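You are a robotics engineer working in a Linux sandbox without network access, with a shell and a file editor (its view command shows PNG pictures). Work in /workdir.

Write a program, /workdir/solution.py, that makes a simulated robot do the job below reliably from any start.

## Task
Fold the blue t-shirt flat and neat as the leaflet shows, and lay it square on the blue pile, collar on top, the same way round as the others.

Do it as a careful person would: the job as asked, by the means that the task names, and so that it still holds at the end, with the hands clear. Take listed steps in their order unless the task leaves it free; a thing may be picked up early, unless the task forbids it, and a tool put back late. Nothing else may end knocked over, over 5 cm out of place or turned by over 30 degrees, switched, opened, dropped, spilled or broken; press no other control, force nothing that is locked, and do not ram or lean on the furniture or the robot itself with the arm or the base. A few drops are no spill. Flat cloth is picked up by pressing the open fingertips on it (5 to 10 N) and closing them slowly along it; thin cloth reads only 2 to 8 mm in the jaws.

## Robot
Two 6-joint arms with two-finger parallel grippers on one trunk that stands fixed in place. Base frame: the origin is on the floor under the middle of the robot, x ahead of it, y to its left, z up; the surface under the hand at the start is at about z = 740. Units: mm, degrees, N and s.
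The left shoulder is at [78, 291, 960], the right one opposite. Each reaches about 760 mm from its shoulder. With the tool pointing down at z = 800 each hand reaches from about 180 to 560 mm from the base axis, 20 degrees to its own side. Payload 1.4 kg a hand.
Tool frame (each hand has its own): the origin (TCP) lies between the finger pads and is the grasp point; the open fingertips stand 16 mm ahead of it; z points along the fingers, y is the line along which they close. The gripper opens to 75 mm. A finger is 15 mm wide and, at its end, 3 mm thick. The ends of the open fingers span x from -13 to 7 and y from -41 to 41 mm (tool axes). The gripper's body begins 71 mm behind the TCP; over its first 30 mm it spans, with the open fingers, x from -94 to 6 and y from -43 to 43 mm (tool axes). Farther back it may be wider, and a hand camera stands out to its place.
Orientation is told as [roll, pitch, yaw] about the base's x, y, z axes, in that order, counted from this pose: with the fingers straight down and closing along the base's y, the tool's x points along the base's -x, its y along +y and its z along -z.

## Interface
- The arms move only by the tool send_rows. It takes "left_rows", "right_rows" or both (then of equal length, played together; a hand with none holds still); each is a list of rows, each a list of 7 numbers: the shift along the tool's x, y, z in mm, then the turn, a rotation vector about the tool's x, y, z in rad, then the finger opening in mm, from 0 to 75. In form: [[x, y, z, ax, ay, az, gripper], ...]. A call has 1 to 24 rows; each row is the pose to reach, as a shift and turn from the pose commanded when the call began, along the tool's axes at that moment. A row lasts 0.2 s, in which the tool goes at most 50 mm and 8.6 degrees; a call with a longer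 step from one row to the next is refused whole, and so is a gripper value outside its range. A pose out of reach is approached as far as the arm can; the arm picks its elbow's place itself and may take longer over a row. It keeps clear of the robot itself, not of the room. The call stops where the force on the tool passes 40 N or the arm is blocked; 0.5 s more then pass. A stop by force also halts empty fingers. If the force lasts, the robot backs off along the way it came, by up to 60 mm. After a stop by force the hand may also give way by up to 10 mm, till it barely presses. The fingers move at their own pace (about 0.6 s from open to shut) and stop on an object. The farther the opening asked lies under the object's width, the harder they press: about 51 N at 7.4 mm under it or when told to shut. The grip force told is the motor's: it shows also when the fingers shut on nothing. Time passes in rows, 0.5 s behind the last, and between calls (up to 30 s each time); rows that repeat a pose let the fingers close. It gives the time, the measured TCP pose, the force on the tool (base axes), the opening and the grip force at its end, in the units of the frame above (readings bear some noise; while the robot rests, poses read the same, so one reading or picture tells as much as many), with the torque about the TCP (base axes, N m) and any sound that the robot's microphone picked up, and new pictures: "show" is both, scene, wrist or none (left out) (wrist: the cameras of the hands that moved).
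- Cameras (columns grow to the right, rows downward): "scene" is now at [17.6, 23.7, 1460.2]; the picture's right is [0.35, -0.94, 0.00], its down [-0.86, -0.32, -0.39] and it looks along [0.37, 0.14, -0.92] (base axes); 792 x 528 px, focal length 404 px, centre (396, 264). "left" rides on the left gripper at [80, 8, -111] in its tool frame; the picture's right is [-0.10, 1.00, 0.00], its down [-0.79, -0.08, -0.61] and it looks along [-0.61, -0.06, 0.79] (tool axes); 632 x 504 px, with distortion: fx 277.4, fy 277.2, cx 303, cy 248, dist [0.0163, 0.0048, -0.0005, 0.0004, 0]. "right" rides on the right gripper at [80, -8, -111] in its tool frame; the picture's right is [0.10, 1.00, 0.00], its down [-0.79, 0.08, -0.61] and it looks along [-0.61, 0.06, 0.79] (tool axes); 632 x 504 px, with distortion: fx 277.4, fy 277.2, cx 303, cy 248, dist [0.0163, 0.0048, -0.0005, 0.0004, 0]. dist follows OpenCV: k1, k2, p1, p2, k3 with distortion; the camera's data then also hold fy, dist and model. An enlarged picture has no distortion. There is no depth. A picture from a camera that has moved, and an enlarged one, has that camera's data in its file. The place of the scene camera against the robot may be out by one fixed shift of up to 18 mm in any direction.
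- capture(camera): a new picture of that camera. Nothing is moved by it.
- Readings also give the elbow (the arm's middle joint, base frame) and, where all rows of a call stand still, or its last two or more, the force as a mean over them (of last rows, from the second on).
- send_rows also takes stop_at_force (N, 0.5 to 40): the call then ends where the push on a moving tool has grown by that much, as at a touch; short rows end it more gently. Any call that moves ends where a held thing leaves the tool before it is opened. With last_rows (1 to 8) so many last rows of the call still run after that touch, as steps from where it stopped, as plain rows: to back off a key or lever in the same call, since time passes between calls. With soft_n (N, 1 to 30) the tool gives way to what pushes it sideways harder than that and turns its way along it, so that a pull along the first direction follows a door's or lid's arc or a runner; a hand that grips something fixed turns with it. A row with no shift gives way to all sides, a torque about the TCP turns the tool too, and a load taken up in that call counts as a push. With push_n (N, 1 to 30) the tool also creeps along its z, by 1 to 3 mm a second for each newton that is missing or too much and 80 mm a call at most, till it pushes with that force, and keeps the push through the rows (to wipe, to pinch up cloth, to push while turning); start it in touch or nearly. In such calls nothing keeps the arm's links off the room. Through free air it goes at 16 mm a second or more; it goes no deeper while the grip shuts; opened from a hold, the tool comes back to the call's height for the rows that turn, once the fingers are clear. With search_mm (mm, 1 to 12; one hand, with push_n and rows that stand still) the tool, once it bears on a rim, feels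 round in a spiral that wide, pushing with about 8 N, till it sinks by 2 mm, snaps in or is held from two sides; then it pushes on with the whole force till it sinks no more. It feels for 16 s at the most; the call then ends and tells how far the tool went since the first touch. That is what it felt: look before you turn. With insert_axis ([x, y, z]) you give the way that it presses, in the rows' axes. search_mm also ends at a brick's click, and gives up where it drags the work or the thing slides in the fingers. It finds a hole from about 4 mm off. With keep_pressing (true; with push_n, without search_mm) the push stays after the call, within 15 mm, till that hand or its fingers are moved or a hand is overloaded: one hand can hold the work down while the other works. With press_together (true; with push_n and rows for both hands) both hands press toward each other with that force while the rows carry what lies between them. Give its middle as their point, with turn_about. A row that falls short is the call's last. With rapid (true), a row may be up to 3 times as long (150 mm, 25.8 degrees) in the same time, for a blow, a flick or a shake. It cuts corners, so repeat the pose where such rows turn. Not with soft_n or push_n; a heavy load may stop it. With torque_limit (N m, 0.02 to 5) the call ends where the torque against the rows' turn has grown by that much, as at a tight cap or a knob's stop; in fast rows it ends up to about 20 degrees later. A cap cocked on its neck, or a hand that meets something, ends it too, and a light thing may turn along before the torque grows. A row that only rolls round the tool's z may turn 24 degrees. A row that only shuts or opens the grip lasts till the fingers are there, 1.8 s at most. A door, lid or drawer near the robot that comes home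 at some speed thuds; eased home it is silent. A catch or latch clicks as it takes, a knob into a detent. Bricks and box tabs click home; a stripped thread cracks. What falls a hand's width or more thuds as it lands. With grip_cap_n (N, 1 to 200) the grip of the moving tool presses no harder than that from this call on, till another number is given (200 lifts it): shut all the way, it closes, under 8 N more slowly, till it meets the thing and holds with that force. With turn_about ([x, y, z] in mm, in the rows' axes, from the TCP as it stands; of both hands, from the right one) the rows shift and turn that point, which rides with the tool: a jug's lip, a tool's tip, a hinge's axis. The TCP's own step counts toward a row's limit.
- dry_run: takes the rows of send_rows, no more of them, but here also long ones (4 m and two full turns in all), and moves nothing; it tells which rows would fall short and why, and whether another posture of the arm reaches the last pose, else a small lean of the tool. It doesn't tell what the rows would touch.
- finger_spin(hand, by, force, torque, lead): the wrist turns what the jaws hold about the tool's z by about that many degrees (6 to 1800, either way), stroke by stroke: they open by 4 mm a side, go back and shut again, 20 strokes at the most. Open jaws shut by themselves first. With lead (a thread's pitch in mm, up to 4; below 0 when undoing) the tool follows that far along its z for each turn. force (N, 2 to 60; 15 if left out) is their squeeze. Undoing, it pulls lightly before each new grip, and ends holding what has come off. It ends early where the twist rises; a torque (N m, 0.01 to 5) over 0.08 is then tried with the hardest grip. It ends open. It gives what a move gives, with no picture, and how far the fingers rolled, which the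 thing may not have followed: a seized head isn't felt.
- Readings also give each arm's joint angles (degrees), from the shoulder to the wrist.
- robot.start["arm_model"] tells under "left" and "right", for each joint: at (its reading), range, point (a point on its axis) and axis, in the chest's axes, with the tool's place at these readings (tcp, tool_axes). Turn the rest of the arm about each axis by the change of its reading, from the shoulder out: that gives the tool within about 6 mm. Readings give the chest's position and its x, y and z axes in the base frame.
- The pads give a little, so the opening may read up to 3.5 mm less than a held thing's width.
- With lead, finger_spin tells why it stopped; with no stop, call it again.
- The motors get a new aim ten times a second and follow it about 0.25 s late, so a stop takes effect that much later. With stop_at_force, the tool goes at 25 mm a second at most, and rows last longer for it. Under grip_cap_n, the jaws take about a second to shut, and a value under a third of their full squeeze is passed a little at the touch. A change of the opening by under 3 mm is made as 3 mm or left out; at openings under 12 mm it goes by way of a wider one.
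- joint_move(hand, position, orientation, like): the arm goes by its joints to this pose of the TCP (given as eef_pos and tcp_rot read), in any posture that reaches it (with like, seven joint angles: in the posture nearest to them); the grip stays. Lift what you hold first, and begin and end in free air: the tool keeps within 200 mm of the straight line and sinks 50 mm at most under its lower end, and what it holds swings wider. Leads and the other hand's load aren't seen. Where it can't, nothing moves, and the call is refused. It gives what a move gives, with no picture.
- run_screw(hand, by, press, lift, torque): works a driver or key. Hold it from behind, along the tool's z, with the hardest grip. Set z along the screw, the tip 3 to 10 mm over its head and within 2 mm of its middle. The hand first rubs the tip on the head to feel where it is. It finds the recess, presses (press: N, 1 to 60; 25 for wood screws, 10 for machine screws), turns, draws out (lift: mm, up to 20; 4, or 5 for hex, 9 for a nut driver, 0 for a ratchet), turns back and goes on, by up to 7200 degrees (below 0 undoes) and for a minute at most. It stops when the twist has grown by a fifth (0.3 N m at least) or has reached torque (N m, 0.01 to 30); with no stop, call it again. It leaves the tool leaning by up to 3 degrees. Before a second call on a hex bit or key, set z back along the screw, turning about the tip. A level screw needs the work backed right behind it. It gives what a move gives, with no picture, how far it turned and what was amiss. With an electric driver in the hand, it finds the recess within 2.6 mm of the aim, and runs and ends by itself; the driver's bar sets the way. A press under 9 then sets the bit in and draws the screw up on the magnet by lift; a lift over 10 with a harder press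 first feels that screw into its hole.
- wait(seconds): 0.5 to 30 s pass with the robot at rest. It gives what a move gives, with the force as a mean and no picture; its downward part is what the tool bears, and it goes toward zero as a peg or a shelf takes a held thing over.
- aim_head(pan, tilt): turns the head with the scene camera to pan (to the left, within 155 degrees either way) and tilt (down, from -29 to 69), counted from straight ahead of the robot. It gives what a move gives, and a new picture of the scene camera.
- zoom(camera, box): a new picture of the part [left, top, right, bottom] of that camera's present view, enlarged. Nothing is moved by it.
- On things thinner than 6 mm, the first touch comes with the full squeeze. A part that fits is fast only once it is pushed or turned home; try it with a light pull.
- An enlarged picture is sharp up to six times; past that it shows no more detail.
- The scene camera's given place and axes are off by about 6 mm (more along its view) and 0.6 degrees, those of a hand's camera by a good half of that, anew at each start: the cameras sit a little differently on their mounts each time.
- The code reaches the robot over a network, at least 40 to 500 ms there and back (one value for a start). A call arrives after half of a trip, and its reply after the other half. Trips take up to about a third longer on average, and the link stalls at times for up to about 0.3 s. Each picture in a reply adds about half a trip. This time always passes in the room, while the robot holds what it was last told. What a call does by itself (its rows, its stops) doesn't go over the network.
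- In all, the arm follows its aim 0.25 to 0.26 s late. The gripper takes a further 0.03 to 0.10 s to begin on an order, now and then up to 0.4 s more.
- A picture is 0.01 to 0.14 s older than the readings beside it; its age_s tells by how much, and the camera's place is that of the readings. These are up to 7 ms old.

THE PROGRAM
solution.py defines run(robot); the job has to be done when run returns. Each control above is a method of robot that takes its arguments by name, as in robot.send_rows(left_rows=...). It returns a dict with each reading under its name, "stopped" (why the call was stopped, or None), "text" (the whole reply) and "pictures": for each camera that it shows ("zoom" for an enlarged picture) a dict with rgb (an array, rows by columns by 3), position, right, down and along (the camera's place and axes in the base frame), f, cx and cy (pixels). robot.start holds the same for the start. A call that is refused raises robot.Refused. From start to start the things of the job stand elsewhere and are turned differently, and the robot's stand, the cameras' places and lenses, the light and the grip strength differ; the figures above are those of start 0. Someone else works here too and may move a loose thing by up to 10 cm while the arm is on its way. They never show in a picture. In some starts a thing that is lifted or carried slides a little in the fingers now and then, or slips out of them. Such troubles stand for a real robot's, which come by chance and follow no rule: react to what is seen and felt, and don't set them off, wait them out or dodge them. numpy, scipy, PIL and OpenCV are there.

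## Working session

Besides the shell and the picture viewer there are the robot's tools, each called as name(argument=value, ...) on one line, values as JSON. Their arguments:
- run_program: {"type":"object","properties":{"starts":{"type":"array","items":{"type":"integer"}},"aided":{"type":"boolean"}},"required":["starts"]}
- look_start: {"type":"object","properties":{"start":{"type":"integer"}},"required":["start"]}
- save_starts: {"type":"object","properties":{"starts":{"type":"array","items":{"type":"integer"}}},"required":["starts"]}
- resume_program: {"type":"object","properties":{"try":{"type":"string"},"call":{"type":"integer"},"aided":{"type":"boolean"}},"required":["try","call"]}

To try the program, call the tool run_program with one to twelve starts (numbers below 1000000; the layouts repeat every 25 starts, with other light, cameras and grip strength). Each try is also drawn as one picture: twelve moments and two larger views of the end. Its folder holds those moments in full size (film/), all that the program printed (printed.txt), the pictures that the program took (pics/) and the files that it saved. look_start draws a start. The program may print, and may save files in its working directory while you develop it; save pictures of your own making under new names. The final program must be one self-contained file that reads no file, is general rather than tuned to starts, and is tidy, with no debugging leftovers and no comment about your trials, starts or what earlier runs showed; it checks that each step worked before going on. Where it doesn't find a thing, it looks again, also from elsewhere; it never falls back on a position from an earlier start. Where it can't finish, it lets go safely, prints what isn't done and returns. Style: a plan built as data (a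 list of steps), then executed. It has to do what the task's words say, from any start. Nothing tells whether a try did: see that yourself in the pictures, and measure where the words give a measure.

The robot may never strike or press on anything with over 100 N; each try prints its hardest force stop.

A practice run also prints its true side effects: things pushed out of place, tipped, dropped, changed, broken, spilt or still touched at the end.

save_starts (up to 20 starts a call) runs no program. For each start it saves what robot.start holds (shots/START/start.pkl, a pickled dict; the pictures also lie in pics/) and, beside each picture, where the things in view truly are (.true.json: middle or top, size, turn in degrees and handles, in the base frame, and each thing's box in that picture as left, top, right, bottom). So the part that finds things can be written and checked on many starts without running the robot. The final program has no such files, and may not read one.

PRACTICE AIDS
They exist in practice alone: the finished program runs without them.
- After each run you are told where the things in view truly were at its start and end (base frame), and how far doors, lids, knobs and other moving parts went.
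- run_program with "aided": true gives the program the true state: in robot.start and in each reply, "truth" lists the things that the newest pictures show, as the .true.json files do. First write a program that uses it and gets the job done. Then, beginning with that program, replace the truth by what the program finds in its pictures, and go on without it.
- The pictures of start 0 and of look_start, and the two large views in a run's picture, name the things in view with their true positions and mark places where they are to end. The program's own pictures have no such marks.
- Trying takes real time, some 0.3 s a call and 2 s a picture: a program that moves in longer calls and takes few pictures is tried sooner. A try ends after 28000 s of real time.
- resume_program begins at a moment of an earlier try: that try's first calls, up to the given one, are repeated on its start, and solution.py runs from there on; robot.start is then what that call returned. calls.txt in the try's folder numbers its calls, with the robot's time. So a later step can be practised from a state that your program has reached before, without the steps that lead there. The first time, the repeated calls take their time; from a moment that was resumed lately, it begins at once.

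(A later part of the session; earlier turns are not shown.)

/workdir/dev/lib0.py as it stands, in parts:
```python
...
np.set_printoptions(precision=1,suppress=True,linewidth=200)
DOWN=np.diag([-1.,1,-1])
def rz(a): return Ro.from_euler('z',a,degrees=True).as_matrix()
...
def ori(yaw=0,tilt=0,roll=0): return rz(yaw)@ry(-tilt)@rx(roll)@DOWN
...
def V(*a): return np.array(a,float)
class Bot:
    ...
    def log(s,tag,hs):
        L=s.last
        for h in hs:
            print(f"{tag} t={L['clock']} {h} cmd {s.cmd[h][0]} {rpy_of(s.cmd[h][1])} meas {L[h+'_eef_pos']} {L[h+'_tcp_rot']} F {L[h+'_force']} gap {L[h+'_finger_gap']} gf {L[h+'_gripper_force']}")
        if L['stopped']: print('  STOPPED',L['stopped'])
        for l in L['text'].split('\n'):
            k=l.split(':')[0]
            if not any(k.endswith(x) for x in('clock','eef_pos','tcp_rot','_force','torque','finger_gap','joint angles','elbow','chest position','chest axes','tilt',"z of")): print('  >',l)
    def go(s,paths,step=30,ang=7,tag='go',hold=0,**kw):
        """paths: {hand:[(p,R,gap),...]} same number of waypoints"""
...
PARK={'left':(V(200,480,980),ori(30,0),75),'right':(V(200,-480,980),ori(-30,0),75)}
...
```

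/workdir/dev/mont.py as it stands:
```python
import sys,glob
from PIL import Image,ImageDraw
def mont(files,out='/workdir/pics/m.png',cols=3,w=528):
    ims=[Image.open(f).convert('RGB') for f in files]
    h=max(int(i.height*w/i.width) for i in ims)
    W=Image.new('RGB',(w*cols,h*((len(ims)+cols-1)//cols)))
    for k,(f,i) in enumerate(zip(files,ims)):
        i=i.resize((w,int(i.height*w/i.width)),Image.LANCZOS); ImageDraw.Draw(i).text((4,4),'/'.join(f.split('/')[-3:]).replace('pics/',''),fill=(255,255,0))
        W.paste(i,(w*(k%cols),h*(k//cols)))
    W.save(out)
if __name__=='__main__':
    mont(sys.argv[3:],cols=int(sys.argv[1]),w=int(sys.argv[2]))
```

run_program(starts=[5,30,55,80], aided=true)

```text
start 5: the program ran to its end; ended at 63 s after 36 calls; force stops 0; side effects: none; picture: runs/007_start5/film.png
truly, at the start (base frame, mm): blue t-shirt middle [450.0, -70.0, 742.0], its own corners (two of the hem, then the upper outer ends) [[225.0, -245.0, 742.0], [213.0, 88.0, 742.0], [556.0, 187.0, 743.0], [574.0, -318.0, 743.0]], the middle of its top edge [653.0, -62.0, 742.0], 100% lying open; folded blue t-shirt middle [427.0, 356.0, 771.0], turned -106.0 degrees; folded blue t-shirt middle [436.0, 356.0, 750.0], turned -108.0 degrees
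truly, at the end (base frame, mm): blue t-shirt middle [446.0, -123.0, 753.0], its own corners (two of the hem, then the upper outer ends) [[225.0, -236.0, 742.0], [279.0, 23.0, 748.0], [545.0, 35.0, 741.0], [547.0, -225.0, 790.0]], the middle of its top edge [575.0, -75.0, 751.0], 61% lying open; red pillar candle middle [287.0, 570.0, 771.0], turned 90.0 degrees; candle socket middle [287.0, 655.0, 748.0], turned 90.0 degrees; top frame middle [402.0, 610.0, 746.0], turned -90.0 degrees; folded blue t-shirt middle [427.0, 356.0, 771.0], turned -106.0 degrees; folded blue t-shirt middle [436.0, 356.0, 750.0], turned -108.0 degrees; lantern base middle [407.0, 780.0, 752.0], turned -90.0 degrees; lantern roof middle [547.0, 610.0, 772.0], turned -90.0 degrees; roof knob middle [547.0, 740.0, 751.0], turned 90.0 degrees
 2.2] meas [493.0, -61.2, 767.1] [0.9, -35.7, -9.3] F [-1.9, 2.6, 4.9] gap 3.9 gf 14.0
close t=50.7 right cmd [236.7  63.2 746.2] [ 0.  -5.  47.2] meas [246.9, -97.9, 759.8] [-1.0, -5.6, 50.0] F [-0.6, 0.8, 4.2] gap 2.3 gf 51.9
  > left_mean force: [-1.42, 2.42, 4.5]
  > right_mean force: [-0.44, 0.92, 3.61]
  > stops so far: 3
go t=53.6 left cmd [541.2  23.8 856.5] [ -0.  -35.    2.2] meas [476.6, -119.3, 875.0] [0.9, -33.4, -9.8] F [0.4, 0.6, -0.4] gap 3.5 gf 13.6
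go t=53.6 right cmd [238.7  11.3 803.3] [ 0.  -5.  47.2] meas [249.7, -124.3, 808.3] [-1.8, -5.8, 50.2] F [0.5, 0.7, 0.7] gap 2.3 gf 52.0
  > left hand out of reach, approached as far as the arm can: row 7 (row 7: the arm can't take that pose from this posture; short by 6.0 mm and 0.0 degrees)
  > stops so far: 3
go t=55.0 left cmd [ 546.2 -108.1  771.1] [ -0.  -35.    2.2] meas [476.3, -120.0, 876.9] [0.7, -33.6, -9.7] F [-0.1, -0.6, -1.6] gap 3.5 gf 13.5
go t=55.0 right cmd [240.6 -40.6 773.9] [ 0.  -5.  47.2] meas [251.1, -133.4, 809.2] [-2.0, -5.7, 50.2] F [0.0, 0.7, 0.3] gap 2.3 gf 52.1
  > left hand out of reach, approached as far as the arm can: row 1 (row 1: the arm can't take that pose from this posture; short by 22.0 mm and 0.0 degrees)
  > stops so far: 3
go t=57.4 left cmd [ 547.1 -133.1  841.1] [ -0.  -35.    2.2] meas [477.4, -122.7, 880.6] [-0.2, -34.2, -9.0] F [0.0, 1.3, -0.3] gap 29.6 gf 0.1
go t=57.4 right cmd [241.6 -65.6 843.9] [ 0.  -5.  47.2] meas [252.2, -144.0, 811.4] [-2.1, -5.7, 50.1] F [1.3, 0.1, -1.4] gap 30.0 gf 0.0
  > left hand out of reach, approached as far as the arm can: row 3 (row 3: the arm can't take that pose from this posture; short by 10.0 mm and 0.0 degrees)
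  > stops so far: 3
go t=62.1 right cmd [ 200. -480.  980.] [  0.   0. -30.] meas [225.2, -558.5, 956.1] [-0.2, -2.5, -26.9] F [-0.5, 0.7, -1.3] gap 74.9 gf 0.0
go t=62.1 left cmd [200. 480. 980.] [ 0.  0. 30.] meas [264.9, 536.2, 1021.5] [-0.1, -0.5, 18.0] F [-0.1, -1.0, 0.4] gap 74.9 gf 0.0
  > left hand out of reach, approached as far as the arm can: row 18 (row 18: joint 4 at its end (1 is at the shoulder); short by 11.0 mm and 1.0 degrees)
  > stops so far: 3
[{'name': 'blue t-shirt', 'centre': [446.0, -123.0, 753.0], 'corners': [[225.0, -236.0, 742.0], [581.0, -245.0, 758.0], [545.0, 35.0, 741.0], [279.0, 23.0, 748.0]], 'top_z': 823.0, 'own_corners': [[225.0, -236.0, 742.0], [279.0, 23.0, 748.0], [545.0, 35.0, 741.0], [547.0, -225.0, 790.0]], 'lies_open': 0.61, 'neck': [575.0, -75.0, 751.0]}]

start 30: the program ran to its end; ended at 45 s after 37 calls; force stops 0; side effects: none; picture: runs/007_start30/film.png
truly, at the start (base frame, mm): blue t-shirt middle [450.0, -70.0, 742.0], its own corners (two of the hem, then the upper outer ends) [[225.0, -245.0, 742.0], [213.0, 88.0, 742.0], [556.0, 187.0, 743.0], [574.0, -318.0, 743.0]], the middle of its top edge [653.0, -62.0, 742.0], 100% lying open; folded blue t-shirt middle [427.0, 356.0, 771.0], turned -106.0 degrees; folded blue t-shirt middle [436.0, 356.0, 750.0], turned -108.0 degrees
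truly, at the end (base frame, mm): blue t-shirt middle [471.0, -96.0, 749.0], its own corners (two of the hem, then the upper outer ends) [[231.0, -232.0, 742.0], [292.0, 96.0, 742.0], [537.0, -1.0, 741.0], [575.0, -266.0, 762.0]], the middle of its top edge [657.0, -65.0, 741.0], 77% lying open; red pillar candle middle [287.0, 570.0, 771.0], turned 90.0 degrees; candle socket middle [287.0, 655.0, 748.0], turned 90.0 degrees; top frame middle [402.0, 610.0, 746.0], turned -90.0 degrees; folded blue t-shirt middle [427.0, 356.0, 771.0], turned -106.0 degrees; lantern base middle [407.0, 780.0, 752.0], turned -90.0 degrees; folded blue t-shirt middle [436.0, 356.0, 750.0], turned -108.0 degrees; lantern roof middle [547.0, 610.0, 772.0], turned -90.0 degrees
1 (row 1: the arm would meet the robot's body; short by 6.0 mm and 0.0 degrees)
  > stops so far: 3
close t=35.4 left cmd [535.8 163.7 730.5] [ -0.  -35.    2.2] meas [536.0, 62.7, 764.9] [-1.9, -36.0, 3.7] F [0.4, 0.9, 4.7] gap 3.4 gf 8.8
close t=35.4 right cmd [230.8  68.7 715.9] [ 0.  -5.  47.2] meas [242.5, -136.1, 762.8] [-2.1, -5.5, 49.4] F [-1.1, 0.4, 0.3] gap 1.2 gf 0.0
  > left_mean force: [0.36, 1.39, 4.44]
  > right_mean force: [-0.2, 0.07, -0.22]
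  > stops so far: 3
go t=38.0 left cmd [541.2  23.8 862.1] [ -0.  -35.    2.2] meas [533.0, -53.5, 886.3] [-1.6, -33.6, 3.1] F [0.2, -0.5, -0.4] gap 3.1 gf 7.8
go t=38.0 right cmd [233.   11.1 807.3] [ 0.  -5.  47.2] meas [244.8, -193.3, 855.2] [-2.3, -5.5, 49.8] F [0.8, 0.5, -0.3] gap 0.0 gf 40.2
  > left hand out of reach, approached as far as the arm can: row 10 (row 10: the arm can't take that pose from this posture; short by 22.0 mm and 0.0 degrees)
  > stops so far: 3
go t=38.9 left cmd [ 546.5 -116.1  771.1] [ -0.  -35.    2.2] meas [531.7, -53.9, 886.5] [-1.5, -33.5, 3.0] F [0.8, -0.9, -1.5] gap 3.1 gf 8.2
go t=38.9 right cmd [235.2 -46.5 773.9] [ 0.  -5.  47.2] meas [245.7, -203.9, 856.5] [-2.3, -5.4, 49.8] F [0.8, 0.5, -0.8] gap 0.0 gf 40.1
  > left hand out of reach, approached as far as the arm can: row 1 (row 1: the arm can't take that pose from this posture; short by 23.0 mm and 0.0 degrees)
  > stops so far: 3
go t=40.5 left cmd [ 547.4 -141.1  841.1] [ -0.  -35.    2.2] meas [534.3, -57.0, 893.5] [-2.8, -34.6, 3.6] F [-1.1, -0.4, -0.3] gap 30.2 gf 0.1
go t=40.5 right cmd [236.1 -71.4 843.9] [ 0.  -5.  47.2] meas [245.5, -213.2, 859.4] [-2.1, -5.1, 49.7] F [1.5, -0.2, -0.8] gap 30.0 gf 0.0
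  > left hand out of reach, approached as far as the arm can: row 3 (row 3: the arm can't take that pose from this posture; short by 10.0 mm and 0.0 degrees)
  > stops so far: 3
go t=44.7 right cmd [ 200. -480.  980.] [  0.   0. -30.] meas [222.3, -617.5, 1001.1] [-0.3, -2.1, -27.3] F [-1.5, 1.3, -1.3] gap 74.9 gf 0.0
go t=44.7 left cmd [200. 480. 980.] [ 0.  0. 30.] meas [183.8, 571.1, 1010.0] [-1.4, 1.4, 30.0] F [-0.4, 0.0, -0.7] gap 74.9 gf 0.1
  > stops so far: 3
[{'name': 'blue t-shirt', 'centre': [471.0, -96.0, 749.0], 'corners': [[231.0, -232.0, 742.0], [595.0, -259.0, 749.0], [657.0, -45.0, 742.0], [292.0, 96.0, 742.0]], 'top_z': 801.0, 'own_corners': [[231.0, -232.0, 742.0], [292.0, 96.0, 742.0], [537.0, -1.0, 741.0], [575.0, -266.0, 762.0]], 'lies_open': 0.77, 'neck': [657.0, -65.0, 741.0]}]

start 55: the program ran to its end; ended at 40 s after 37 calls; force stops 0; side effects: none; picture: runs/007_start55/film.png
truly, at the start (base frame, mm): blue t-shirt middle [450.0, -70.0, 742.0], its own corners (two of the hem, then the upper outer ends) [[225.0, -245.0, 742.0], [213.0, 88.0, 742.0], [556.0, 187.0, 743.0], [574.0, -318.0, 743.0]], the middle of its top edge [653.0, -62.0, 742.0], 100% lying open; folded blue t-shirt middle [427.0, 356.0, 771.0], turned -106.0 degrees; folded blue t-shirt middle [436.0, 356.0, 750.0], turned -108.0 degrees
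truly, at the end (base frame, mm): blue t-shirt middle [452.0, -74.0, 742.0], its own corners (two of the hem, then the upper outer ends) [[228.0, -249.0, 742.0], [216.0, 84.0, 742.0], [557.0, 182.0, 742.0], [573.0, -315.0, 750.0]], the middle of its top edge [653.0, -67.0, 742.0], 100% lying open; folded blue t-shirt middle [427.0, 356.0, 771.0], turned -106.0 degrees; folded blue t-shirt middle [436.0, 356.0, 750.0], turned -108.0 degrees
  2.2] meas [283.9, -162.4, 890.1] [-2.5, -22.4, -26.3] F [-0.1, 0.6, -0.2] gap 0.0 gf 40.5
close t=34.3 right cmd [236.7  63.2 715.9] [ 0.  -5.  47.2] meas [467.6, -270.7, 860.6] [-11.6, -21.0, 34.2] F [-1.3, -0.3, 0.2] gap 0.0 gf 40.6
  > left_mean force: [-0.6, 2.01, -0.33]
  > right_mean force: [-1.47, 0.1, -0.04]
  > stops so far: 2
go t=35.5 left cmd [541.2  23.8 827.1] [ -0.  -35.    2.2] meas [294.2, -172.5, 949.5] [-2.5, -22.5, -26.1] F [-1.0, 1.9, -0.3] gap 0.0 gf 40.1
go t=35.5 right cmd [238.7  11.3 789.9] [ 0.  -5.  47.2] meas [448.8, -272.6, 910.3] [-11.4, -20.9, 34.2] F [0.7, -0.4, 0.7] gap 0.0 gf 40.3
  > left hand out of reach, approached as far as the arm can: row 3 (row 3: the arm would meet the other arm; short by 7.0 mm and 0.0 degrees)
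  > stops so far: 2
go t=36.4 left cmd [ 546.2 -108.1  765.1] [ -0.  -35.    2.2] meas [291.6, -173.9, 947.7] [-2.3, -22.2, -26.3] F [0.6, -1.3, -0.7] gap 0.0 gf 40.1
go t=36.4 right cmd [240.6 -40.6 767.9] [ 0.  -5.  47.2] meas [446.3, -281.0, 910.5] [-11.4, -20.8, 34.0] F [1.0, 0.3, 0.3] gap 0.0 gf 40.4
  > left hand out of reach, approached as far as the arm can: row 1 (row 1: joint 4 at its end (1 is at the shoulder); short by 19.0 mm and 0.0 degrees)
  > stops so far: 2
go t=37.9 left cmd [ 547.1 -133.1  835.1] [ -0.  -35.    2.2] meas [291.3, -175.0, 949.4] [-2.5, -22.3, -26.0] F [-0.7, -0.4, 0.5] gap 30.0 gf 0.0
go t=37.9 right cmd [241.6 -65.6 837.9] [ 0.  -5.  47.2] meas [443.8, -291.1, 912.6] [-11.5, -20.8, 33.9] F [1.6, 0.0, 0.2] gap 30.0 gf 0.0
  > left hand out of reach, approached as far as the arm can: row 3 (row 3: the arm can't take that pose from this posture; short by 9.0 mm and 0.0 degrees)
  > stops so far: 2
go t=40.3 right cmd [ 200. -480.  980.] [  0.   0. -30.] meas [410.0, -416.3, 1009.2] [-3.4, -19.7, 7.8] F [-2.5, 0.7, -0.8] gap 30.0 gf 0.0
go t=40.3 left cmd [200. 480. 980.] [ 0.  0. 30.] meas [394.9, 134.6, 1044.0] [-2.2, -10.5, -27.9] F [0.4, 0.4, 0.2] gap 30.0 gf 0.1
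  > left hand out of reach, approached as far as the arm can: row 9 (row 9: joint 4 at its end (1 is at the shoulder); short by 31.0 mm and 1.0 degrees)
  > stops so far: 2
[{'name': 'blue t-shirt', 'centre': [452.0, -74.0, 742.0], 'corners': [[216.0, 84.0, 742.0], [228.0, -249.0, 742.0], [573.0, -315.0, 750.0], [557.0, 182.0, 742.0]], 'top_z': 752.0, 'own_corners': [[228.0, -249.0, 742.0], [216.0, 84.0, 742.0], [557.0, 182.0, 742.0], [573.0, -315.0, 750.0]], 'lies_open': 1.0, 'neck': [653.0, -67.0, 742.0]}]

start 80: the program ran to its end; ended at 48 s after 37 calls; force stops 1, the hardest at 47 N; side effects: none; picture: runs/007_start80/film.png
truly, at the start (base frame, mm): blue t-shirt middle [450.0, -70.0, 742.0], its own corners (two of the hem, then the upper outer ends) [[225.0, -245.0, 742.0], [213.0, 88.0, 742.0], [556.0, 187.0, 743.0], [574.0, -318.0, 743.0]], the middle of its top edge [653.0, -62.0, 742.0], 100% lying open; folded blue t-shirt middle [427.0, 356.0, 771.0], turned -106.0 degrees; folded blue t-shirt middle [436.0, 356.0, 750.0], turned -108.0 degrees
truly, at the end (base frame, mm): blue t-shirt middle [456.0, -87.0, 743.0], its own corners (two of the hem, then the upper outer ends) [[232.0, -256.0, 742.0], [226.0, 15.0, 746.0], [547.0, 170.0, 743.0], [576.0, -312.0, 752.0]], the middle of its top edge [655.0, -74.0, 742.0], 99% lying open; red pillar candle middle [287.0, 570.0, 771.0], turned 90.0 degrees; candle socket middle [287.0, 655.0, 748.0], turned 90.0 degrees; top frame middle [402.0, 610.0, 746.0], turned -90.0 degrees; folded blue t-shirt middle [427.0, 356.0, 771.0], turned -106.0 degrees; folded blue t-shirt middle [436.0, 356.0, 750.0], turned -108.0 degrees; lantern roof middle [547.0, 610.0, 772.0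], turned -90.0 degrees; lantern base middle [407.0, 780.0, 752.0], turned -90.0 degrees
d [242.5  57.8 765.5] [ 0.  -5.  47.2] meas [266.6, -157.4, 763.3] [-4.6, -7.7, 54.1] F [1.0, -0.2, 0.5] gap 2.2 gf 45.9
  > left_mean force: [-1.65, 0.86, 0.57]
  > right_mean force: [-0.47, -0.13, 0.49]
  > stops so far: 3, the hardest at 47 N
go t=41.4 left cmd [541.2  23.8 873. ] [ -0.  -35.    2.2] meas [496.9, -84.6, 910.7] [-1.1, -33.6, -3.5] F [-1.2, 1.4, -1.0] gap 0.0 gf 40.3
go t=41.4 right cmd [244.3  11.5 809.8] [ 0.  -5.  47.2] meas [267.3, -179.6, 799.3] [-4.7, -7.8, 54.1] F [0.9, 0.9, 0.4] gap 2.2 gf 46.0
  > left hand out of reach, approached as far as the arm can: row 8 (row 8: the arm can't take that pose from this posture; short by 5.0 mm and 0.0 degrees)
  > stops so far: 3, the hardest at 47 N
go t=42.3 left cmd [ 545.9 -100.1  778.1] [ -0.  -35.    2.2] meas [496.2, -86.2, 912.1] [-1.3, -33.8, -3.3] F [-0.5, 0.2, 0.4] gap 0.0 gf 40.5
go t=42.3 right cmd [246.1 -34.7 780.9] [ 0.  -5.  47.2] meas [268.5, -187.2, 800.1] [-4.6, -7.8, 54.1] F [1.7, 0.9, -0.2] gap 2.2 gf 46.0
  > left hand out of reach, approached as far as the arm can: row 1 (row 1: the arm can't take that pose from this posture; short by 20.0 mm and 0.0 degrees)
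  > stops so far: 3, the hardest at 47 N
go t=44.0 left cmd [ 546.8 -125.1  848.1] [ -0.  -35.    2.2] meas [495.4, -86.9, 911.1] [-1.4, -33.6, -3.0] F [-1.1, -0.3, 1.1] gap 30.0 gf 0.0
go t=44.0 right cmd [247.  -59.7 850.9] [ 0.  -5.  47.2] meas [269.3, -197.9, 802.5] [-4.8, -7.7, 54.5] F [0.5, 1.0, -0.2] gap 30.1 gf 0.0
  > left hand out of reach, approached as far as the arm can: row 3 (row 3: the arm can't take that pose from this posture; short by 10.0 mm and 0.0 degrees)
  > stops so far: 3, the hardest at 47 N
go t=47.9 right cmd [ 200. -480.  980.] [  0.   0. -30.] meas [266.1, -583.9, 932.2] [0.9, -5.3, -16.9] F [-0.2, 0.0, 0.1] gap 69.8 gf 0.0
go t=47.9 left cmd [200. 480. 980.] [ 0.  0. 30.] meas [251.2, 512.2, 1033.0] [-1.1, -2.0, 19.8] F [-0.7, -0.1, -1.3] gap 69.7 gf 0.1
  > left hand out of reach, approached as far as the arm can: row 16 (row 16: joint 4 at its end (1 is at the shoulder); short by 11.0 mm and 1.0 degrees)
  > stops so far: 3, the hardest at 47 N
[{'name': 'blue t-shirt', 'centre': [456.0, -87.0, 743.0], 'corners': [[221.0, 37.0, 742.0], [232.0, -256.0, 742.0], [589.0, -299.0, 746.0], [547.0, 170.0, 743.0]], 'top_z': 772.0, 'own_corners': [[232.0, -256.0, 742.0], [226.0, 15.0, 746.0], [547.0, 170.0, 743.0], [576.0, -312.0, 752.0]], 'lies_open': 0.99, 'neck': [655.0, -74.0, 742.0]}]
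```

```bash
cd /workdir; ls -ld --time-style=full-iso runs/*; for d in $(ls -d runs/* | tail -4); do echo $d; grep -v "mean force" $d/printed.txt | cut -c1-190 | head -70; done | head -130; python3 dev/mont.py 4 396 $(for d in $(ls -d runs/* | tail -4); do ls $d/pics/*zoom.png; done)
```

```text
drwxr-xr-x 3 agent agent 4096 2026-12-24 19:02:42.037918275 +0000 runs/002_start1
drwxr-xr-x 4 agent agent 4096 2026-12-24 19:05:05.537924328 +0000 runs/004_start5
drwxr-xr-x 4 agent agent 4096 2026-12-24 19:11:23.793940282 +0000 runs/005_start5
drwxr-xr-x 4 agent agent 4096 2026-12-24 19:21:18.101965349 +0000 runs/007_start30
drwxr-xr-x 4 agent agent 4096 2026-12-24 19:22:22.097968048 +0000 runs/007_start5
drwxr-xr-x 4 agent agent 4096 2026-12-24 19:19:26.797960654 +0000 runs/007_start55
drwxr-xr-x 4 agent agent 4096 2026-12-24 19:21:27.657965752 +0000 runs/007_start80
runs/007_start30
go t=2.6 left cmd [280. 100. 950.] [  0.   0. -20.] meas [282.6, 102.2, 949.8] [-0.1, -0.1, -19.8] F [-0.7, 0.2, 0.2] gap 74.9 gf 0.1
go t=2.6 right cmd [ 400. -300.  950.] [  0. -10.  -0.] meas [399.9, -298.7, 953.2] [0.0, -9.8, -0.3] F [-1.3, -0.8, -1.0] gap 74.9 gf 0.1
go t=5.2 right cmd [ 555.5 -309.9  762.1] [  0.  -28.    2.2] meas [553.9, -308.6, 790.9] [-0.1, -28.1, 2.2] F [-1.4, 0.5, 0.5] gap 28.1 gf 0.0
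go t=5.2 left cmd [ 228.  -230.5  762.1] [ -0.  -28.  -42.8] meas [229.4, -225.3, 810.4] [0.0, -27.7, -42.6] F [0.5, -2.4, 3.5] gap 27.8 gf 0.2
  > left hand out of reach, approached as far as the arm can: row 10 (row 10: the arm would meet the robot's body; short by 18.0 mm and 0.0 degrees)
press t=6.0 right cmd [ 555.5 -309.9  756.1] [  0.  -28.    2.2] meas [553.8, -309.4, 784.0] [-0.1, -27.9, 2.1] F [0.0, -0.5, 1.0] gap 28.1 gf 0.0
press t=6.0 left cmd [ 228.  -230.5  756.1] [ -0.  -28.  -42.8] meas [228.6, -225.4, 809.8] [0.1, -27.6, -42.6] F [-0.6, 1.2, 2.6] gap 27.8 gf 0.0
  > left hand out of reach, approached as far as the arm can: row 1 (row 1: the arm would meet the robot's body; short by 5.0 mm and 0.0 degrees)
press t=6.7 right cmd [ 555.5 -309.9  750.1] [  0.  -28.    2.2] meas [554.8, -308.9, 778.4] [-0.1, -28.1, 2.1] F [1.1, 0.4, -0.8] gap 28.1 gf 0.0
press t=6.7 left cmd [ 228.  -230.5  750.1] [ -0.  -28.  -42.8] meas [228.6, -225.4, 809.8] [0.1, -27.6, -42.6] F [0.0, 0.8, 2.4] gap 27.8 gf 0.1
  > left hand out of reach, approached as far as the arm can: row 1 (row 1: the arm would meet the robot's body; short by 7.0 mm and 0.0 degrees)
press t=7.5 right cmd [ 555.5 -309.9  744.1] [  0.  -28.    2.2] meas [553.8, -309.7, 772.4] [-0.1, -28.0, 2.1] F [0.0, -0.2, -0.1] gap 28.1 gf 0.1
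press t=7.5 left cmd [ 228.  -230.5  744.1] [ -0.  -28.  -42.8] meas [228.6, -225.4, 809.8] [0.1, -27.6, -42.6] F [0.3, 1.5, 2.9] gap 27.8 gf 0.1
  > left hand out of reach, approached as far as the arm can: row 1 (row 1: the arm would meet the robot's body; short by 7.0 mm and 0.0 degrees)
press t=8.3 right cmd [ 555.5 -309.9  738.1] [  0.  -28.    2.2] meas [554.1, -309.8, 764.3] [-0.1, -27.9, 2.1] F [0.6, 0.1, 0.7] gap 28.1 gf 0.1
press t=8.3 left cmd [ 228.  -230.5  738.1] [ -0.  -28.  -42.8] meas [228.6, -225.4, 809.8] [0.1, -27.6, -42.6] F [0.3, 2.2, 1.9] gap 27.8 gf 0.0
  > left hand out of reach, approached as far as the arm can: row 1 (row 1: the arm would meet the robot's body; short by 7.0 mm and 0.0 degrees)
press t=9.1 right cmd [ 555.5 -309.9  732.1] [  0.  -28.    2.2] meas [553.7, -310.4, 759.4] [-0.1, -27.9, 2.1] F [-2.6, 0.7, 0.2] gap 28.1 gf 0.0
press t=9.1 left cmd [ 228.  -230.5  732.1] [ -0.  -28.  -42.8] meas [228.6, -225.4, 809.8] [0.1, -27.6, -42.7] F [0.0, 1.3, 2.9] gap 27.8 gf 0.1
  > left hand out of reach, approached as far as the arm can: row 1 (row 1: the arm would meet the robot's body; short by 6.0 mm and 0.0 degrees)
press t=9.8 right cmd [ 555.5 -309.9  726.1] [  0.  -28.    2.2] meas [553.8, -310.3, 759.6] [-0.1, -28.0, 2.1] F [0.8, 0.3, 0.8] gap 28.1 gf 0.1
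press t=9.8 left cmd [ 228.  -230.5  726.1] [ -0.  -28.  -42.8] meas [228.6, -225.4, 810.3] [0.0, -27.6, -42.6] F [0.1, -0.9, -0.1] gap 27.8 gf 0.1
  STOPPED stopped in row 1 (left hand): the arm was blocked (hand on the robot's body); the commanded pose is now the measured one
  > stops so far: 1
  > stopped in row 1 (left hand): the arm was blocked (hand on the robot's body); the commanded pose is now the measured one
press t=10.7 right cmd [ 555.5 -309.9  720.1] [  0.  -28.    2.2] meas [555.2, -310.1, 759.3] [-0.2, -28.3, 2.1] F [-0.5, 0.0, 0.7] gap 28.1 gf 0.1
press t=10.7 left cmd [ 228.  -230.5  720.1] [ -0.  -28.  -42.8] meas [227.7, -225.7, 810.1] [-0.3, -27.5, -42.6] F [0.4, -0.7, 1.7] gap 27.8 gf 0.1
  STOPPED stopped in row 2 (left hand): the arm was blocked (hand on the robot's body); the commanded pose is now the measured one
  > stops so far: 2
  > stopped in row 2 (left hand): the arm was blocked (hand on the robot's body); the commanded pose is now the measured one
press t=11.7 right cmd [ 555.5 -309.9  714.1] [  0.  -28.    2.2] meas [556.6, -309.7, 757.9] [-0.1, -28.6, 2.1] F [-2.6, -0.5, 5.4] gap 28.1 gf 0.1
press t=11.7 left cmd [ 228.  -230.5  714.1] [ -0.  -28.  -42.8] meas [226.9, -225.9, 808.9] [-0.6, -27.4, -42.6] F [1.9, -2.6, 6.8] gap 27.8 gf 0.0
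  > stops so far: 2
close t=12.9 right cmd [ 555.  -295.9  714.1] [  0.  -28.    2.2] meas [557.8, -305.6, 758.1] [0.3, -29.3, 2.2] F [-0.6, -1.1, 6.1] gap 18.0 gf 0.1
close t=12.9 left cmd [ 237.5 -220.2  714.1] [ -0.  -28.  -42.8] meas [226.8, -225.8, 808.4] [-0.5, -27.2, -42.6] F [0.0, 0.9, 5.2] gap 19.0 gf 0.1
  > left hand out of reach, approached as far as the arm can: row 2 (row 2: the arm would meet the robot's body; short by 5.0 mm and 0.0 degrees)
  > stops so far: 2
go t=14.2 right cmd [ 549.7 -156.   863.1] [  0.  -28.    2.2] meas [554.2, -304.3, 772.6] [0.2, -27.9, 2.1] F [-0.5, -0.2, 0.0] gap 2.4 gf 52.6
go t=14.2 left cmd [ 235.3 -162.6  805.5] [ -0.  -28.  -42.8] meas [227.0, -226.3, 809.8] [-0.9, -27.5, -42.5] F [1.1, -1.4, 2.0] gap 0.0 gf 40.6
  > left hand out of reach, approached as far as the arm can: row 1 (row 1: the arm would meet the other arm; short by 12.0 mm and 0.0 degrees)
  > stops so far: 2
go t=15.7 right cmd [544.4 -16.1 772.1] [  0.  -28.    2.2] meas [553.4, -239.0, 765.2] [-0.4, -28.3, 2.2] F [1.3, -0.1, 0.1] gap 2.4 gf 52.0
go t=15.7 left cmd [ 233.1 -105.1  772.1] [ -0.  -28.  -42.8] meas [225.5, -208.4, 813.2] [-2.9, -28.8, -41.2] F [-0.4, 1.3, -0.2] gap 0.0 gf 39.9
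  STOPPED stopped in row 5 (left hand): the arm was blocked (hand on the robot's body); the commanded pose is now the measured one
  > stops so far: 3
  > stopped in row 5 (left hand): the arm was blocked (hand on the robot's body); the commanded pose is now the measured one
go t=18.4 right cmd [543.4   8.9 842.1] [  0.  -28.    2.2] meas [550.2, -211.6, 830.7] [-0.3, -27.7, 2.3] F [-0.1, -0.2, -1.6] gap 30.2 gf 0.0
go t=18.4 left cmd [232.1 -80.1 842.1] [ -0.  -28.  -42.8] meas [227.4, -178.9, 881.1] [-2.1, -29.0, -41.4] F [0.9, -2.1, 0.7] gap 30.0 gf 0.0
  > stops so far: 3
go t=22.2 left cmd [200. 480. 980.] [ 0.  0. 30.] meas [198.7, 385.3, 1005.2] [-1.4, 1.4, 30.1] F [-0.4, 0.0, -0.9] gap 74.9 gf 0.1
go t=22.2 right cmd [ 200. -480.  980.] [  0.   0. -30.] meas [227.8, -681.1, 970.4] [-0.1, -2.3, -27.8] F [0.0, -0.3, -0.2] gap 74.9 gf 0.1
  > right hand out of reach, approached as far as the arm can: row 16 (row 16: joint 4 at its end (1 is at the shoulder); short by 29.0 mm and 3.0 degrees)
  > stops so far: 3
[{'name': 'blue t-shirt', 'centre': [453.0, -72.0, 743.0], 'corners': [[217.0, 84.0, 742.0], [229.0, -249.0, 742.0], [612.0, -239.0, 747.0], [559.0, 179.0, 742.0]], 'top_z': 774.0, 'own_corn
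go t=24.3 left cmd [400. 300. 950.] [ -0. -10.   0.] meas [394.3, 202.8, 974.7] [-2.0, -9.2, 0.6] F [-2.0, 0.5, -1.0] gap 74.9 gf 0.2
go t=24.3 right cmd [ 300. -200.  950.] [ 0.  0. -0.] meas [316.3, -398.4, 937.7] [-1.1, -1.7, 2.6] F [-0.2, -0.9, 1.3] gap 74.9 gf 0.0
  > stops so far: 3
go t=26.8 left cmd [535.3 177.7 761.1] [ -0.  -35.    2.2] meas [528.3, 75.7, 790.1] [-2.4, -34.1, 3.4] F [-1.1, 0.8, 0.5] gap 27.8 gf 0.0
go t=26.8 right cmd [220.5  78.2 763.9] [ 0.  -5.  47.2] meas [229.6, -126.6, 762.2] [-1.8, -5.3, 49.8] F [-0.6, -0.9, -0.1] gap 28.3 gf 0.0
  > right hand out of reach, approached as far as the arm can: row 10 (row 10: the arm would meet the robot's body; short by 20.0 mm and 0.0 degrees)
  > stops so far: 3
press t=27.6 left cmd [535.3 177.7 755.1] [ -0.  -35.    2.2] meas [527.2, 75.6, 783.7] [-2.4, -34.0, 3.3] F [1.1, 0.1, 0.6] gap 27.8 gf 0.1
press t=27.6 right cmd [220.5  78.2 757.9] [ 0.  -5.  47.2] meas [229.7, -126.6, 762.2] [-1.8, -5.4, 49.8] F [-0.5, 0.2, 0.1] gap 28.3 gf 0.0
  > right hand out of reach, approached as far as the arm can: row 1 (row 1: the arm would meet the robot's body; short by 6.0 mm and 0.0 degrees)
  > stops so far: 3
press t=28.4 left cmd [535.3 177.7 749.1] [ -0.  -35.    2.2] meas [527.5, 75.8, 776.9] [-2.3, -33.9, 3.3] F [-2.1, 1.5, 0.4] gap 27.8 gf 0.1
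press t=28.4 right cmd [220.5  78.2 751.9] [ 0.  -5.  47.2] meas [229.7, -126.6, 762.2] [-1.8, -5.4, 49.8] F [-0.3, -0.6, 0.9] gap 28.3 gf 0.0
  > right hand out of reach, approached as far as the arm can: row 1 (row 1: the arm would meet the robot's body; short by 5.0 mm and 0.0 degrees)
  > stops so far: 3
press t=29.1 left cmd [535.3 177.7 743.1] [ -0.  -35.    2.2] meas [528.1, 75.7, 771.4] [-2.3, -34.0, 3.3] F [-1.8, 1.9, 1.0] gap 27.8 gf 0.1
runs/007_start5
go t=3.4 left cmd [280. 100. 950.] [  0.   0. -20.] meas [280.3, 99.0, 949.8] [0.2, 0.2, -19.9] F [-0.1, 0.1, -0.5] gap 74.9 gf 0.0
go t=3.4 right cmd [ 400. -300.  950.] [ -0. -10.  -0.] meas [398.8, -300.4, 951.0] [-0.3, -10.0, -0.3] F [-1.3, 0.6, -1.1] gap 74.9 gf 0.1
go t=6.2 right cmd [ 555.4 -305.9  762.1] [  0.  -28.    2.2] meas [555.8, -306.5, 791.3] [-0.4, -28.1, 2.1] F [1.3, -0.2, 0.5] gap 35.9 gf 0.0
go t=6.2 left cmd [ 230.7 -227.5  762.1] [ -0.  -28.  -42.8] meas [229.1, -228.3, 810.4] [-0.1, -27.8, -42.7] F [1.1, -1.5, 6.6] gap 35.9 gf 0.0
  > left hand out of reach, approached as far as the arm can: row 9 (row 9: the arm would meet the robot's body; short by 20.0 mm and 0.0 degrees)
press t=7.3 right cmd [ 555.4 -305.9  756.1] [  0.  -28.    2.2] meas [555.5, -306.1, 785.0] [-0.4, -28.0, 2.1] F [-0.5, -0.4, 1.3] gap 35.9 gf 0.1
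press t=7.3 left cmd [ 230.7 -227.5  756.1] [ -0.  -28.  -42.8] meas [229.1, -228.3, 810.3] [-0.1, -27.8, -42.6] F [-0.7, -0.5, 3.0] gap 35.9 gf 0.0
  > left hand out of reach, approached as far as the arm can: row 1 (row 1: the arm would meet the robot's body; short by 6.0 mm and 0.0 degrees)
press t=8.5 right cmd [ 555.4 -305.9  750.1] [  0.  -28.    2.2] meas [555.1, -306.9, 778.7] [-0.4, -27.9, 2.1] F [0.3, 0.3, 0.7] gap 35.9 gf 0.1
press t=8.5 left cmd [ 230.7 -227.5  750.1] [ -0.  -28.  -42.8] meas [229.1, -228.3, 810.3] [-0.1, -27.8, -42.6] F [-0.8, -0.1, 2.8] gap 35.9 gf 0.0
  > left hand out of reach, approached as far as the arm can: row 1 (row 1: the arm would meet the robot's body; short by 7.0 mm and 0.0 degrees)
press t=9.8 right cmd [ 555.4 -305.9  744.1] [  0.  -28.    2.2] meas [554.9, -306.7, 772.7] [-0.4, -27.9, 2.2] F [-0.5, -0.6, -0.1] gap 35.9 gf 0.0
press t=9.8 left cmd [ 230.7 -227.5  744.1] [ -0.  -28.  -42.8] meas [229.1, -228.3, 810.3] [-0.1, -27.8, -42.6] F [-0.1, -0.4, 3.0] gap 35.9 gf 0.0
  > left hand out of reach, approached as far as the arm can: row 1 (row 1: the arm would meet the robot's body; short by 6.0 mm and 0.0 degrees)
press t=10.9 right cmd [ 555.4 -305.9  738.1] [  0.  -28.    2.2] meas [554.5, -306.6, 771.8] [-0.4, -27.8, 2.1] F [0.7, -0.2, -0.8] gap 35.9 gf 0.1
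press t=10.9 left cmd [ 230.7 -227.5  738.1] [ -0.  -28.  -42.8] meas [229.0, -228.4, 810.7] [-0.2, -27.7, -42.6] F [-0.1, -0.5, 0.4] gap 35.9 gf 0.1
  STOPPED stopped in row 1 (left hand): the arm was blocked (hand on the robot's body); the commanded pose is now the measured one
  > stops so far: 1
  > stopped in row 1 (left hand): the arm was blocked (hand on the robot's body); the commanded pose is now the measured one
press t=12.3 right cmd [ 555.4 -305.9  732.1] [  0.  -28.    2.2] meas [554.6, -306.9, 768.1] [-0.4, -27.9, 2.1] F [0.0, 0.5, 0.0] gap 35.9 gf 0.1
press t=12.3 left cmd [ 230.7 -227.5  732.1] [ -0.  -28.  -42.8] meas [227.8, -228.6, 809.0] [-0.5, -27.5, -42.6] F [1.5, -1.7, 7.2] gap 35.9 gf 0.1
  > stops so far: 1
press t=13.5 right cmd [ 555.4 -305.9  726.1] [  0.  -28.    2.2] meas [555.1, -307.1, 761.9] [-0.4, -27.9, 2.1] F [0.1, -0.4, -0.2] gap 35.9 gf 0.1
press t=13.5 left cmd [ 230.7 -227.5  726.1] [ -0.  -28.  -42.8] meas [227.6, -228.6, 809.0] [-0.6, -27.5, -42.6] F [1.6, -1.3, 6.9] gap 35.9 gf 0.2
  > left hand out of reach, approached as far as the arm can: row 1 (row 1: the arm would meet the robot's body; short by 6.0 mm and 0.0 degrees)
  > stops so far: 1
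press t=14.6 right cmd [ 555.4 -305.9  720.1] [  0.  -28.    2.2] meas [554.8, -307.1, 762.0] [-0.4, -27.9, 2.1] F [0.8, 1.0, 0.1] gap 35.9 gf 0.1
press t=14.6 left cmd [ 230.7 -227.5  720.1] [ -0.  -28.  -42.8] meas [227.4, -228.7, 810.0] [-0.8, -27.4, -42.6] F [0.0, 0.4, -1.0] gap 35.9 gf 0.0
  STOPPED stopped in row 1 (left hand): the arm was blocked (hand on the robot's body); the commanded pose is now the measured one
  > stops so far: 2
  > stopped in row 1 (left hand): the arm was blocked (hand on the robot's body); the commanded pose is now the measured one
press t=16.0 right cmd [ 555.4 -305.9  714.1] [  0.  -28.    2.2] meas [555.2, -307.2, 759.8] [-0.4, -28.1, 2.1] F [0.7, -0.4, 0.5] gap 35.9 gf 0.0
press t=16.0 left cmd [ 230.7 -227.5  714.1] [ -0.  -28.  -42.8] meas [226.0, -228.9, 810.0] [-1.0, -27.3, -42.6] F [-0.6, 2.3, 1.3] gap 35.9 gf 0.0
  STOPPED stopped in row 2 (left hand): the arm was blocked (hand on the robot's body); the commanded pose is now the measured one
  > stops so far: 3
  > stopped in row 2 (left hand): the arm was blocked (hand on the robot's body); the commanded pose is now the measured one
close t=19.8 right cmd [ 554.7 -287.9  714.1] [  0.  -28.    2.2] meas [555.2, -290.0, 760.4] [-0.4, -28.0, 2.4] F [0.2, 0.0, 0.6] gap 2.0 gf 51.7
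close t=19.8 left cmd [ 242.9 -214.3  714.1] [ -0.  -28.  -42.8] meas [236.9, -216.9, 809.4] [-1.7, -27.3, -41.9] F [0.4, -2.6, 1.9] gap 0.0 gf 36.6
  > stops so far: 3
go t=21.8 right cmd [ 549.7 -156.   857.5] [  0.  -28.    2.2] meas [552.7, -285.7, 818.3] [-0.2, -27.6, 2.3] F [2.2, 0.2, -1.1] gap 2.0 gf 52.0
go t=21.8 left cmd [ 240.9 -162.4  801.5] [ -0.  -28.  -42.8] meas [238.9, -213.9, 848.9] [-1.1, -27.1, -42.6] F [0.0, 0.2, -1.4] gap 0.0 gf 36.3
  > left hand out of reach, approached as far as the arm can: row 3 (row 3: the arm would meet the other arm; short by 9.0 mm and 0.0 degrees)
  > stops so far: 3
go t=23.9 right cmd [544.7 -24.1 772.1] [  0.  -28.    2.2] meas [550.4, -213.1, 807.1] [-0.2, -27.5, 2.4] F [-1.4, 0.8, 0.0] gap 2.0 gf 52.8
go t=23.9 left cmd [ 239.  -110.5  772.1] [ -0.  -28.  -42.8] meas [238.1, -181.1, 845.2] [-0.8, -27.2, -42.6] F [-0.3, -1.4, -1.2] gap 0.0 gf 36.7
  > right hand out of reach, approached as far as the arm can: row 4 (row 4: the arm would meet the other arm; short by 11.0 mm and 0.0 degrees)
  > stops so far: 3
go t=27.3 right cmd [543.7   0.9 842.1] [  0.  -28.    2.2] meas [550.9, -188.4, 861.5] [-0.2, -27.7, 2.3] F [-1.0, -0.1, -0.6] gap 30.0 gf 0.1
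go t=27.3 left cmd [238.  -85.5 842.1] [ -0.  -28.  -42.8] meas [238.5, -158.3, 892.9] [-0.6, -27.2, -42.5] F [-0.5, -0.6, -1.2] gap 30.0 gf 0.1
  > left hand out of reach, approached as far as the arm can: row 8 (row 8: the arm would meet the other arm; short by 7.0 mm and 0.0 degrees)
  > stops so far: 3
go t=31.4 left cmd [200. 480. 980.] [ 0.  0. 30.] meas [223.9, 321.1, 1024.8] [0.3, 0.4, 18.7] F [0.6, 0.0, 0.4] gap 69.8 gf 0.0
go t=31.4 right cmd [ 200. -480.  980.] [  0.   0. -30.] meas [231.4, -640.3, 999.6] [-0.1, -2.7, -27.1] F [-1.5, 0.9, 0.0] gap 69.8 gf 0.0
  > left hand out of reach, approached as far as the arm can: row 15 (row 15: joint 4 at its end (1 is at the shoulder); short by 45.0 mm and 6.0 degrees)
  > stops so far: 3
[{'name': 'blue t-shirt', 'centre': [450.0, -70.0, 744.0], 'corners': [[214.0, 88.0, 742.0], [224.0, -245.0, 742.0], [613.0, -230.0, 755.0], [558.0, 183.0, 742.0]], 'top_z': 791.0, 'own_corn
go t=34.3 left cmd [400. 300. 950.] [ -0. -10.   0.] meas [382.7, 105.2, 992.1] [-0.2, -9.5, -11.0] F [-2.6, 1.2, -1.1] gap 74.9 gf 0.1
go t=34.3 right cmd [ 300. -200.  950.] [ 0.  0. -0.] meas [318.0, -356.9, 969.8] [-0.9, -2.2, 3.1] F [1.2, -0.5, 0.5] gap 74.9 gf 0.0
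```

```bash
cd /workdir; ls runs/007_start5/pics/*.png | xargs -n1 basename | tr '\n' ' '; cd runs/007_start5/pics; python3 /workdir/dev/mont.py 2 792 $(ls *_scene.png | sed -n '3p;4p') $(ls *_right.png | sed -n '2p') $(ls *_left.png | sed -n '2p')
```

```text
000_left.png 000_right.png 000_scene.png 001_scene.png 014_right.png 015_left.png 016_left.png 016_right.png 018_scene.png 019_left.png 019_right.png 019_scene.png 023_zoom.png 035_left.png 036_right.png 038_left.png 038_right.png 039_scene.png 040_left.png 040_right.png 040_scene.png 044_zoom.png 
```

View /workdir/pics/m.png

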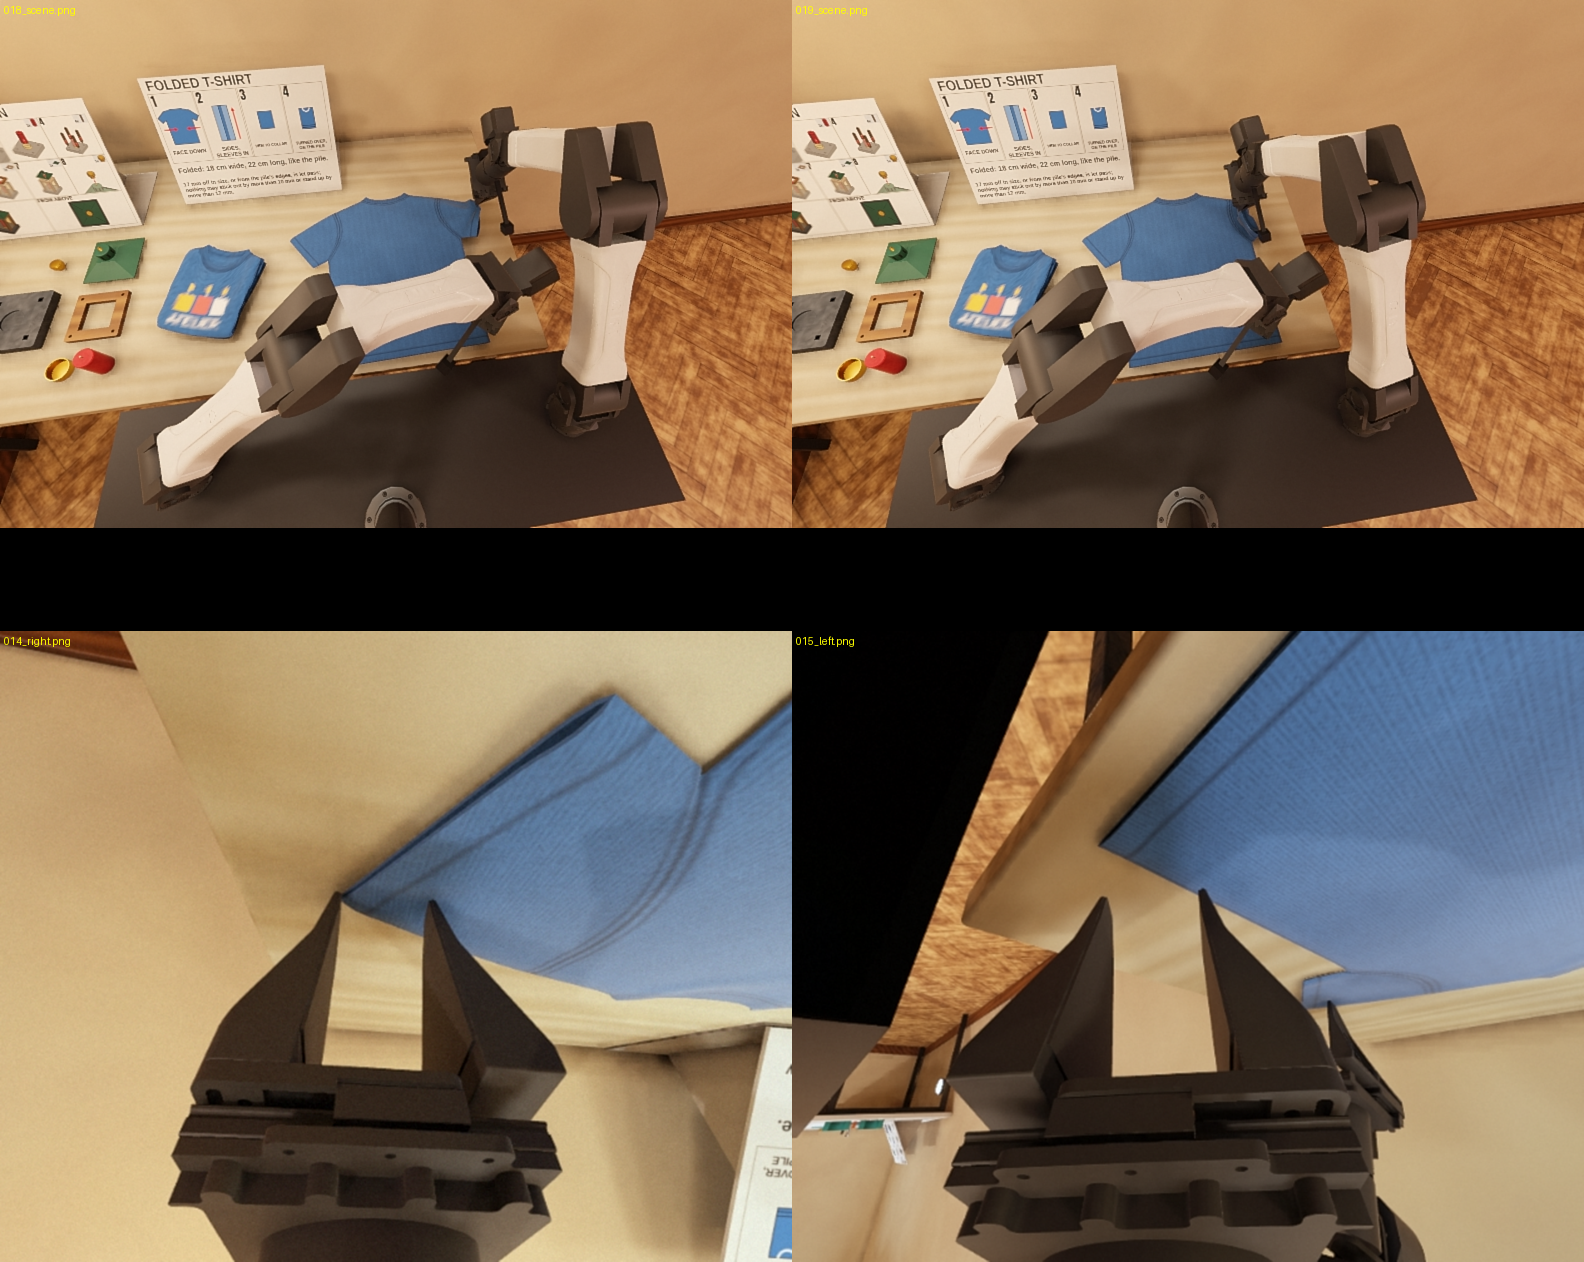

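```bash
cd /workdir/dev; python3 - <<'E'
s=open('lib0.py').read()
s=s.replace("DOWN=np.diag","_LOG=open('log.txt','w')\ndef log(*a): print(*a,file=_LOG,flush=True)\nDOWN=np.diag",1)
s=s.replace("            print(f\"{tag}","            log(f\"{tag}").replace("print('  STOPPED'","log('  STOPPED'").replace("print('  >',l)","log('  >',l)").replace("'clock','eef_pos'","'clock','mean force','stops so far','eef_pos'")
s+='''
def dry(b,paths):
    args={}
    for h,ps in paths.items():
        p0,R0=b.cmd[h]; args[h+'_rows']=[[*map(float,R0.T@(p-p0)),*map(float,Ro.from_matrix(R0.T@R).as_rotvec()),30.] for p,R in ps]
    return b.r.dry_run(**args)['text']
'''
open('lib0.py','w').write(s)
E
cat > e3.py <<'E'
def run(robot):
    b=Bot(robot)
    b.go({'right':[PARK['right']],'left':[(V(400,100,1000),ori(-30,30),40)]},step=45)
    robot.aim_head(pan=10,tilt=50)
    Rh=ori(-40,90)
    for roll in (90,0):
        R=Rh@rz(roll)
        b.go({'left':[(V(520,-60,1100),R,40)]},step=45,hold=2)
        log('POSE',b.last['left_eef_pos'],b.last['left_tcp_rot'],b.last['left_joint angles'])
        robot.capture(camera='scene')
    b.go({'left':[(V(400,100,1000),ori(-30,30),40),(V(350,50,900),ori(-30,0),30)]},step=45)
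    for yaw,tilt in [(0,0),(-90,0),(-135,0),(-170,0),(0,-20),(-45,0),(-90,25),(45,0)]:
        for z in (756,800,850,900,950):
            R=ori(yaw,tilt)
            log('DRY',yaw,tilt,z,dry(b,{'left':[(V(350,50,900),ori(yaw/2,tilt)),(V(350,50,z),R),(V(50,50,z),R)]}))
E
cat lib0.py e3.py > ../solution.py
```

```text
(no output)
```

run_program(starts=[12])

```text
start 12: the program ran to its end; ended at 25 s after 47 calls; force stops 0; side effects: none; picture: runs/008_start12/film.png
truly, at the start (base frame, mm): blue t-shirt middle [528.0, 100.0, 742.0], its own corners (two of the hem, then the upper outer ends) [[297.0, -66.0, 742.0], [296.0, 267.0, 742.0], [643.0, 353.0, 743.0], [643.0, -152.0, 743.0]], the middle of its top edge [731.0, 100.0, 742.0], 100% lying open; folded blue t-shirt middle [468.0, 488.0, 771.0], turned -60.0 degrees; folded blue t-shirt middle [474.0, 493.0, 750.0], turned -63.0 degrees
truly, at the end (base frame, mm): blue t-shirt middle [528.0, 100.0, 742.0], its own corners (two of the hem, then the upper outer ends) [[297.0, -66.0, 742.0], [296.0, 267.0, 742.0], [643.0, 353.0, 743.0], [643.0, -152.0, 743.0]], the middle of its top edge [731.0, 100.0, 742.0], 100% lying open
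solution.py:54: UserWarning: Gimbal lock detected. Setting third angle to zero since it is not possible to uniquely determine all angles.
  s.log(tag,hs)
```

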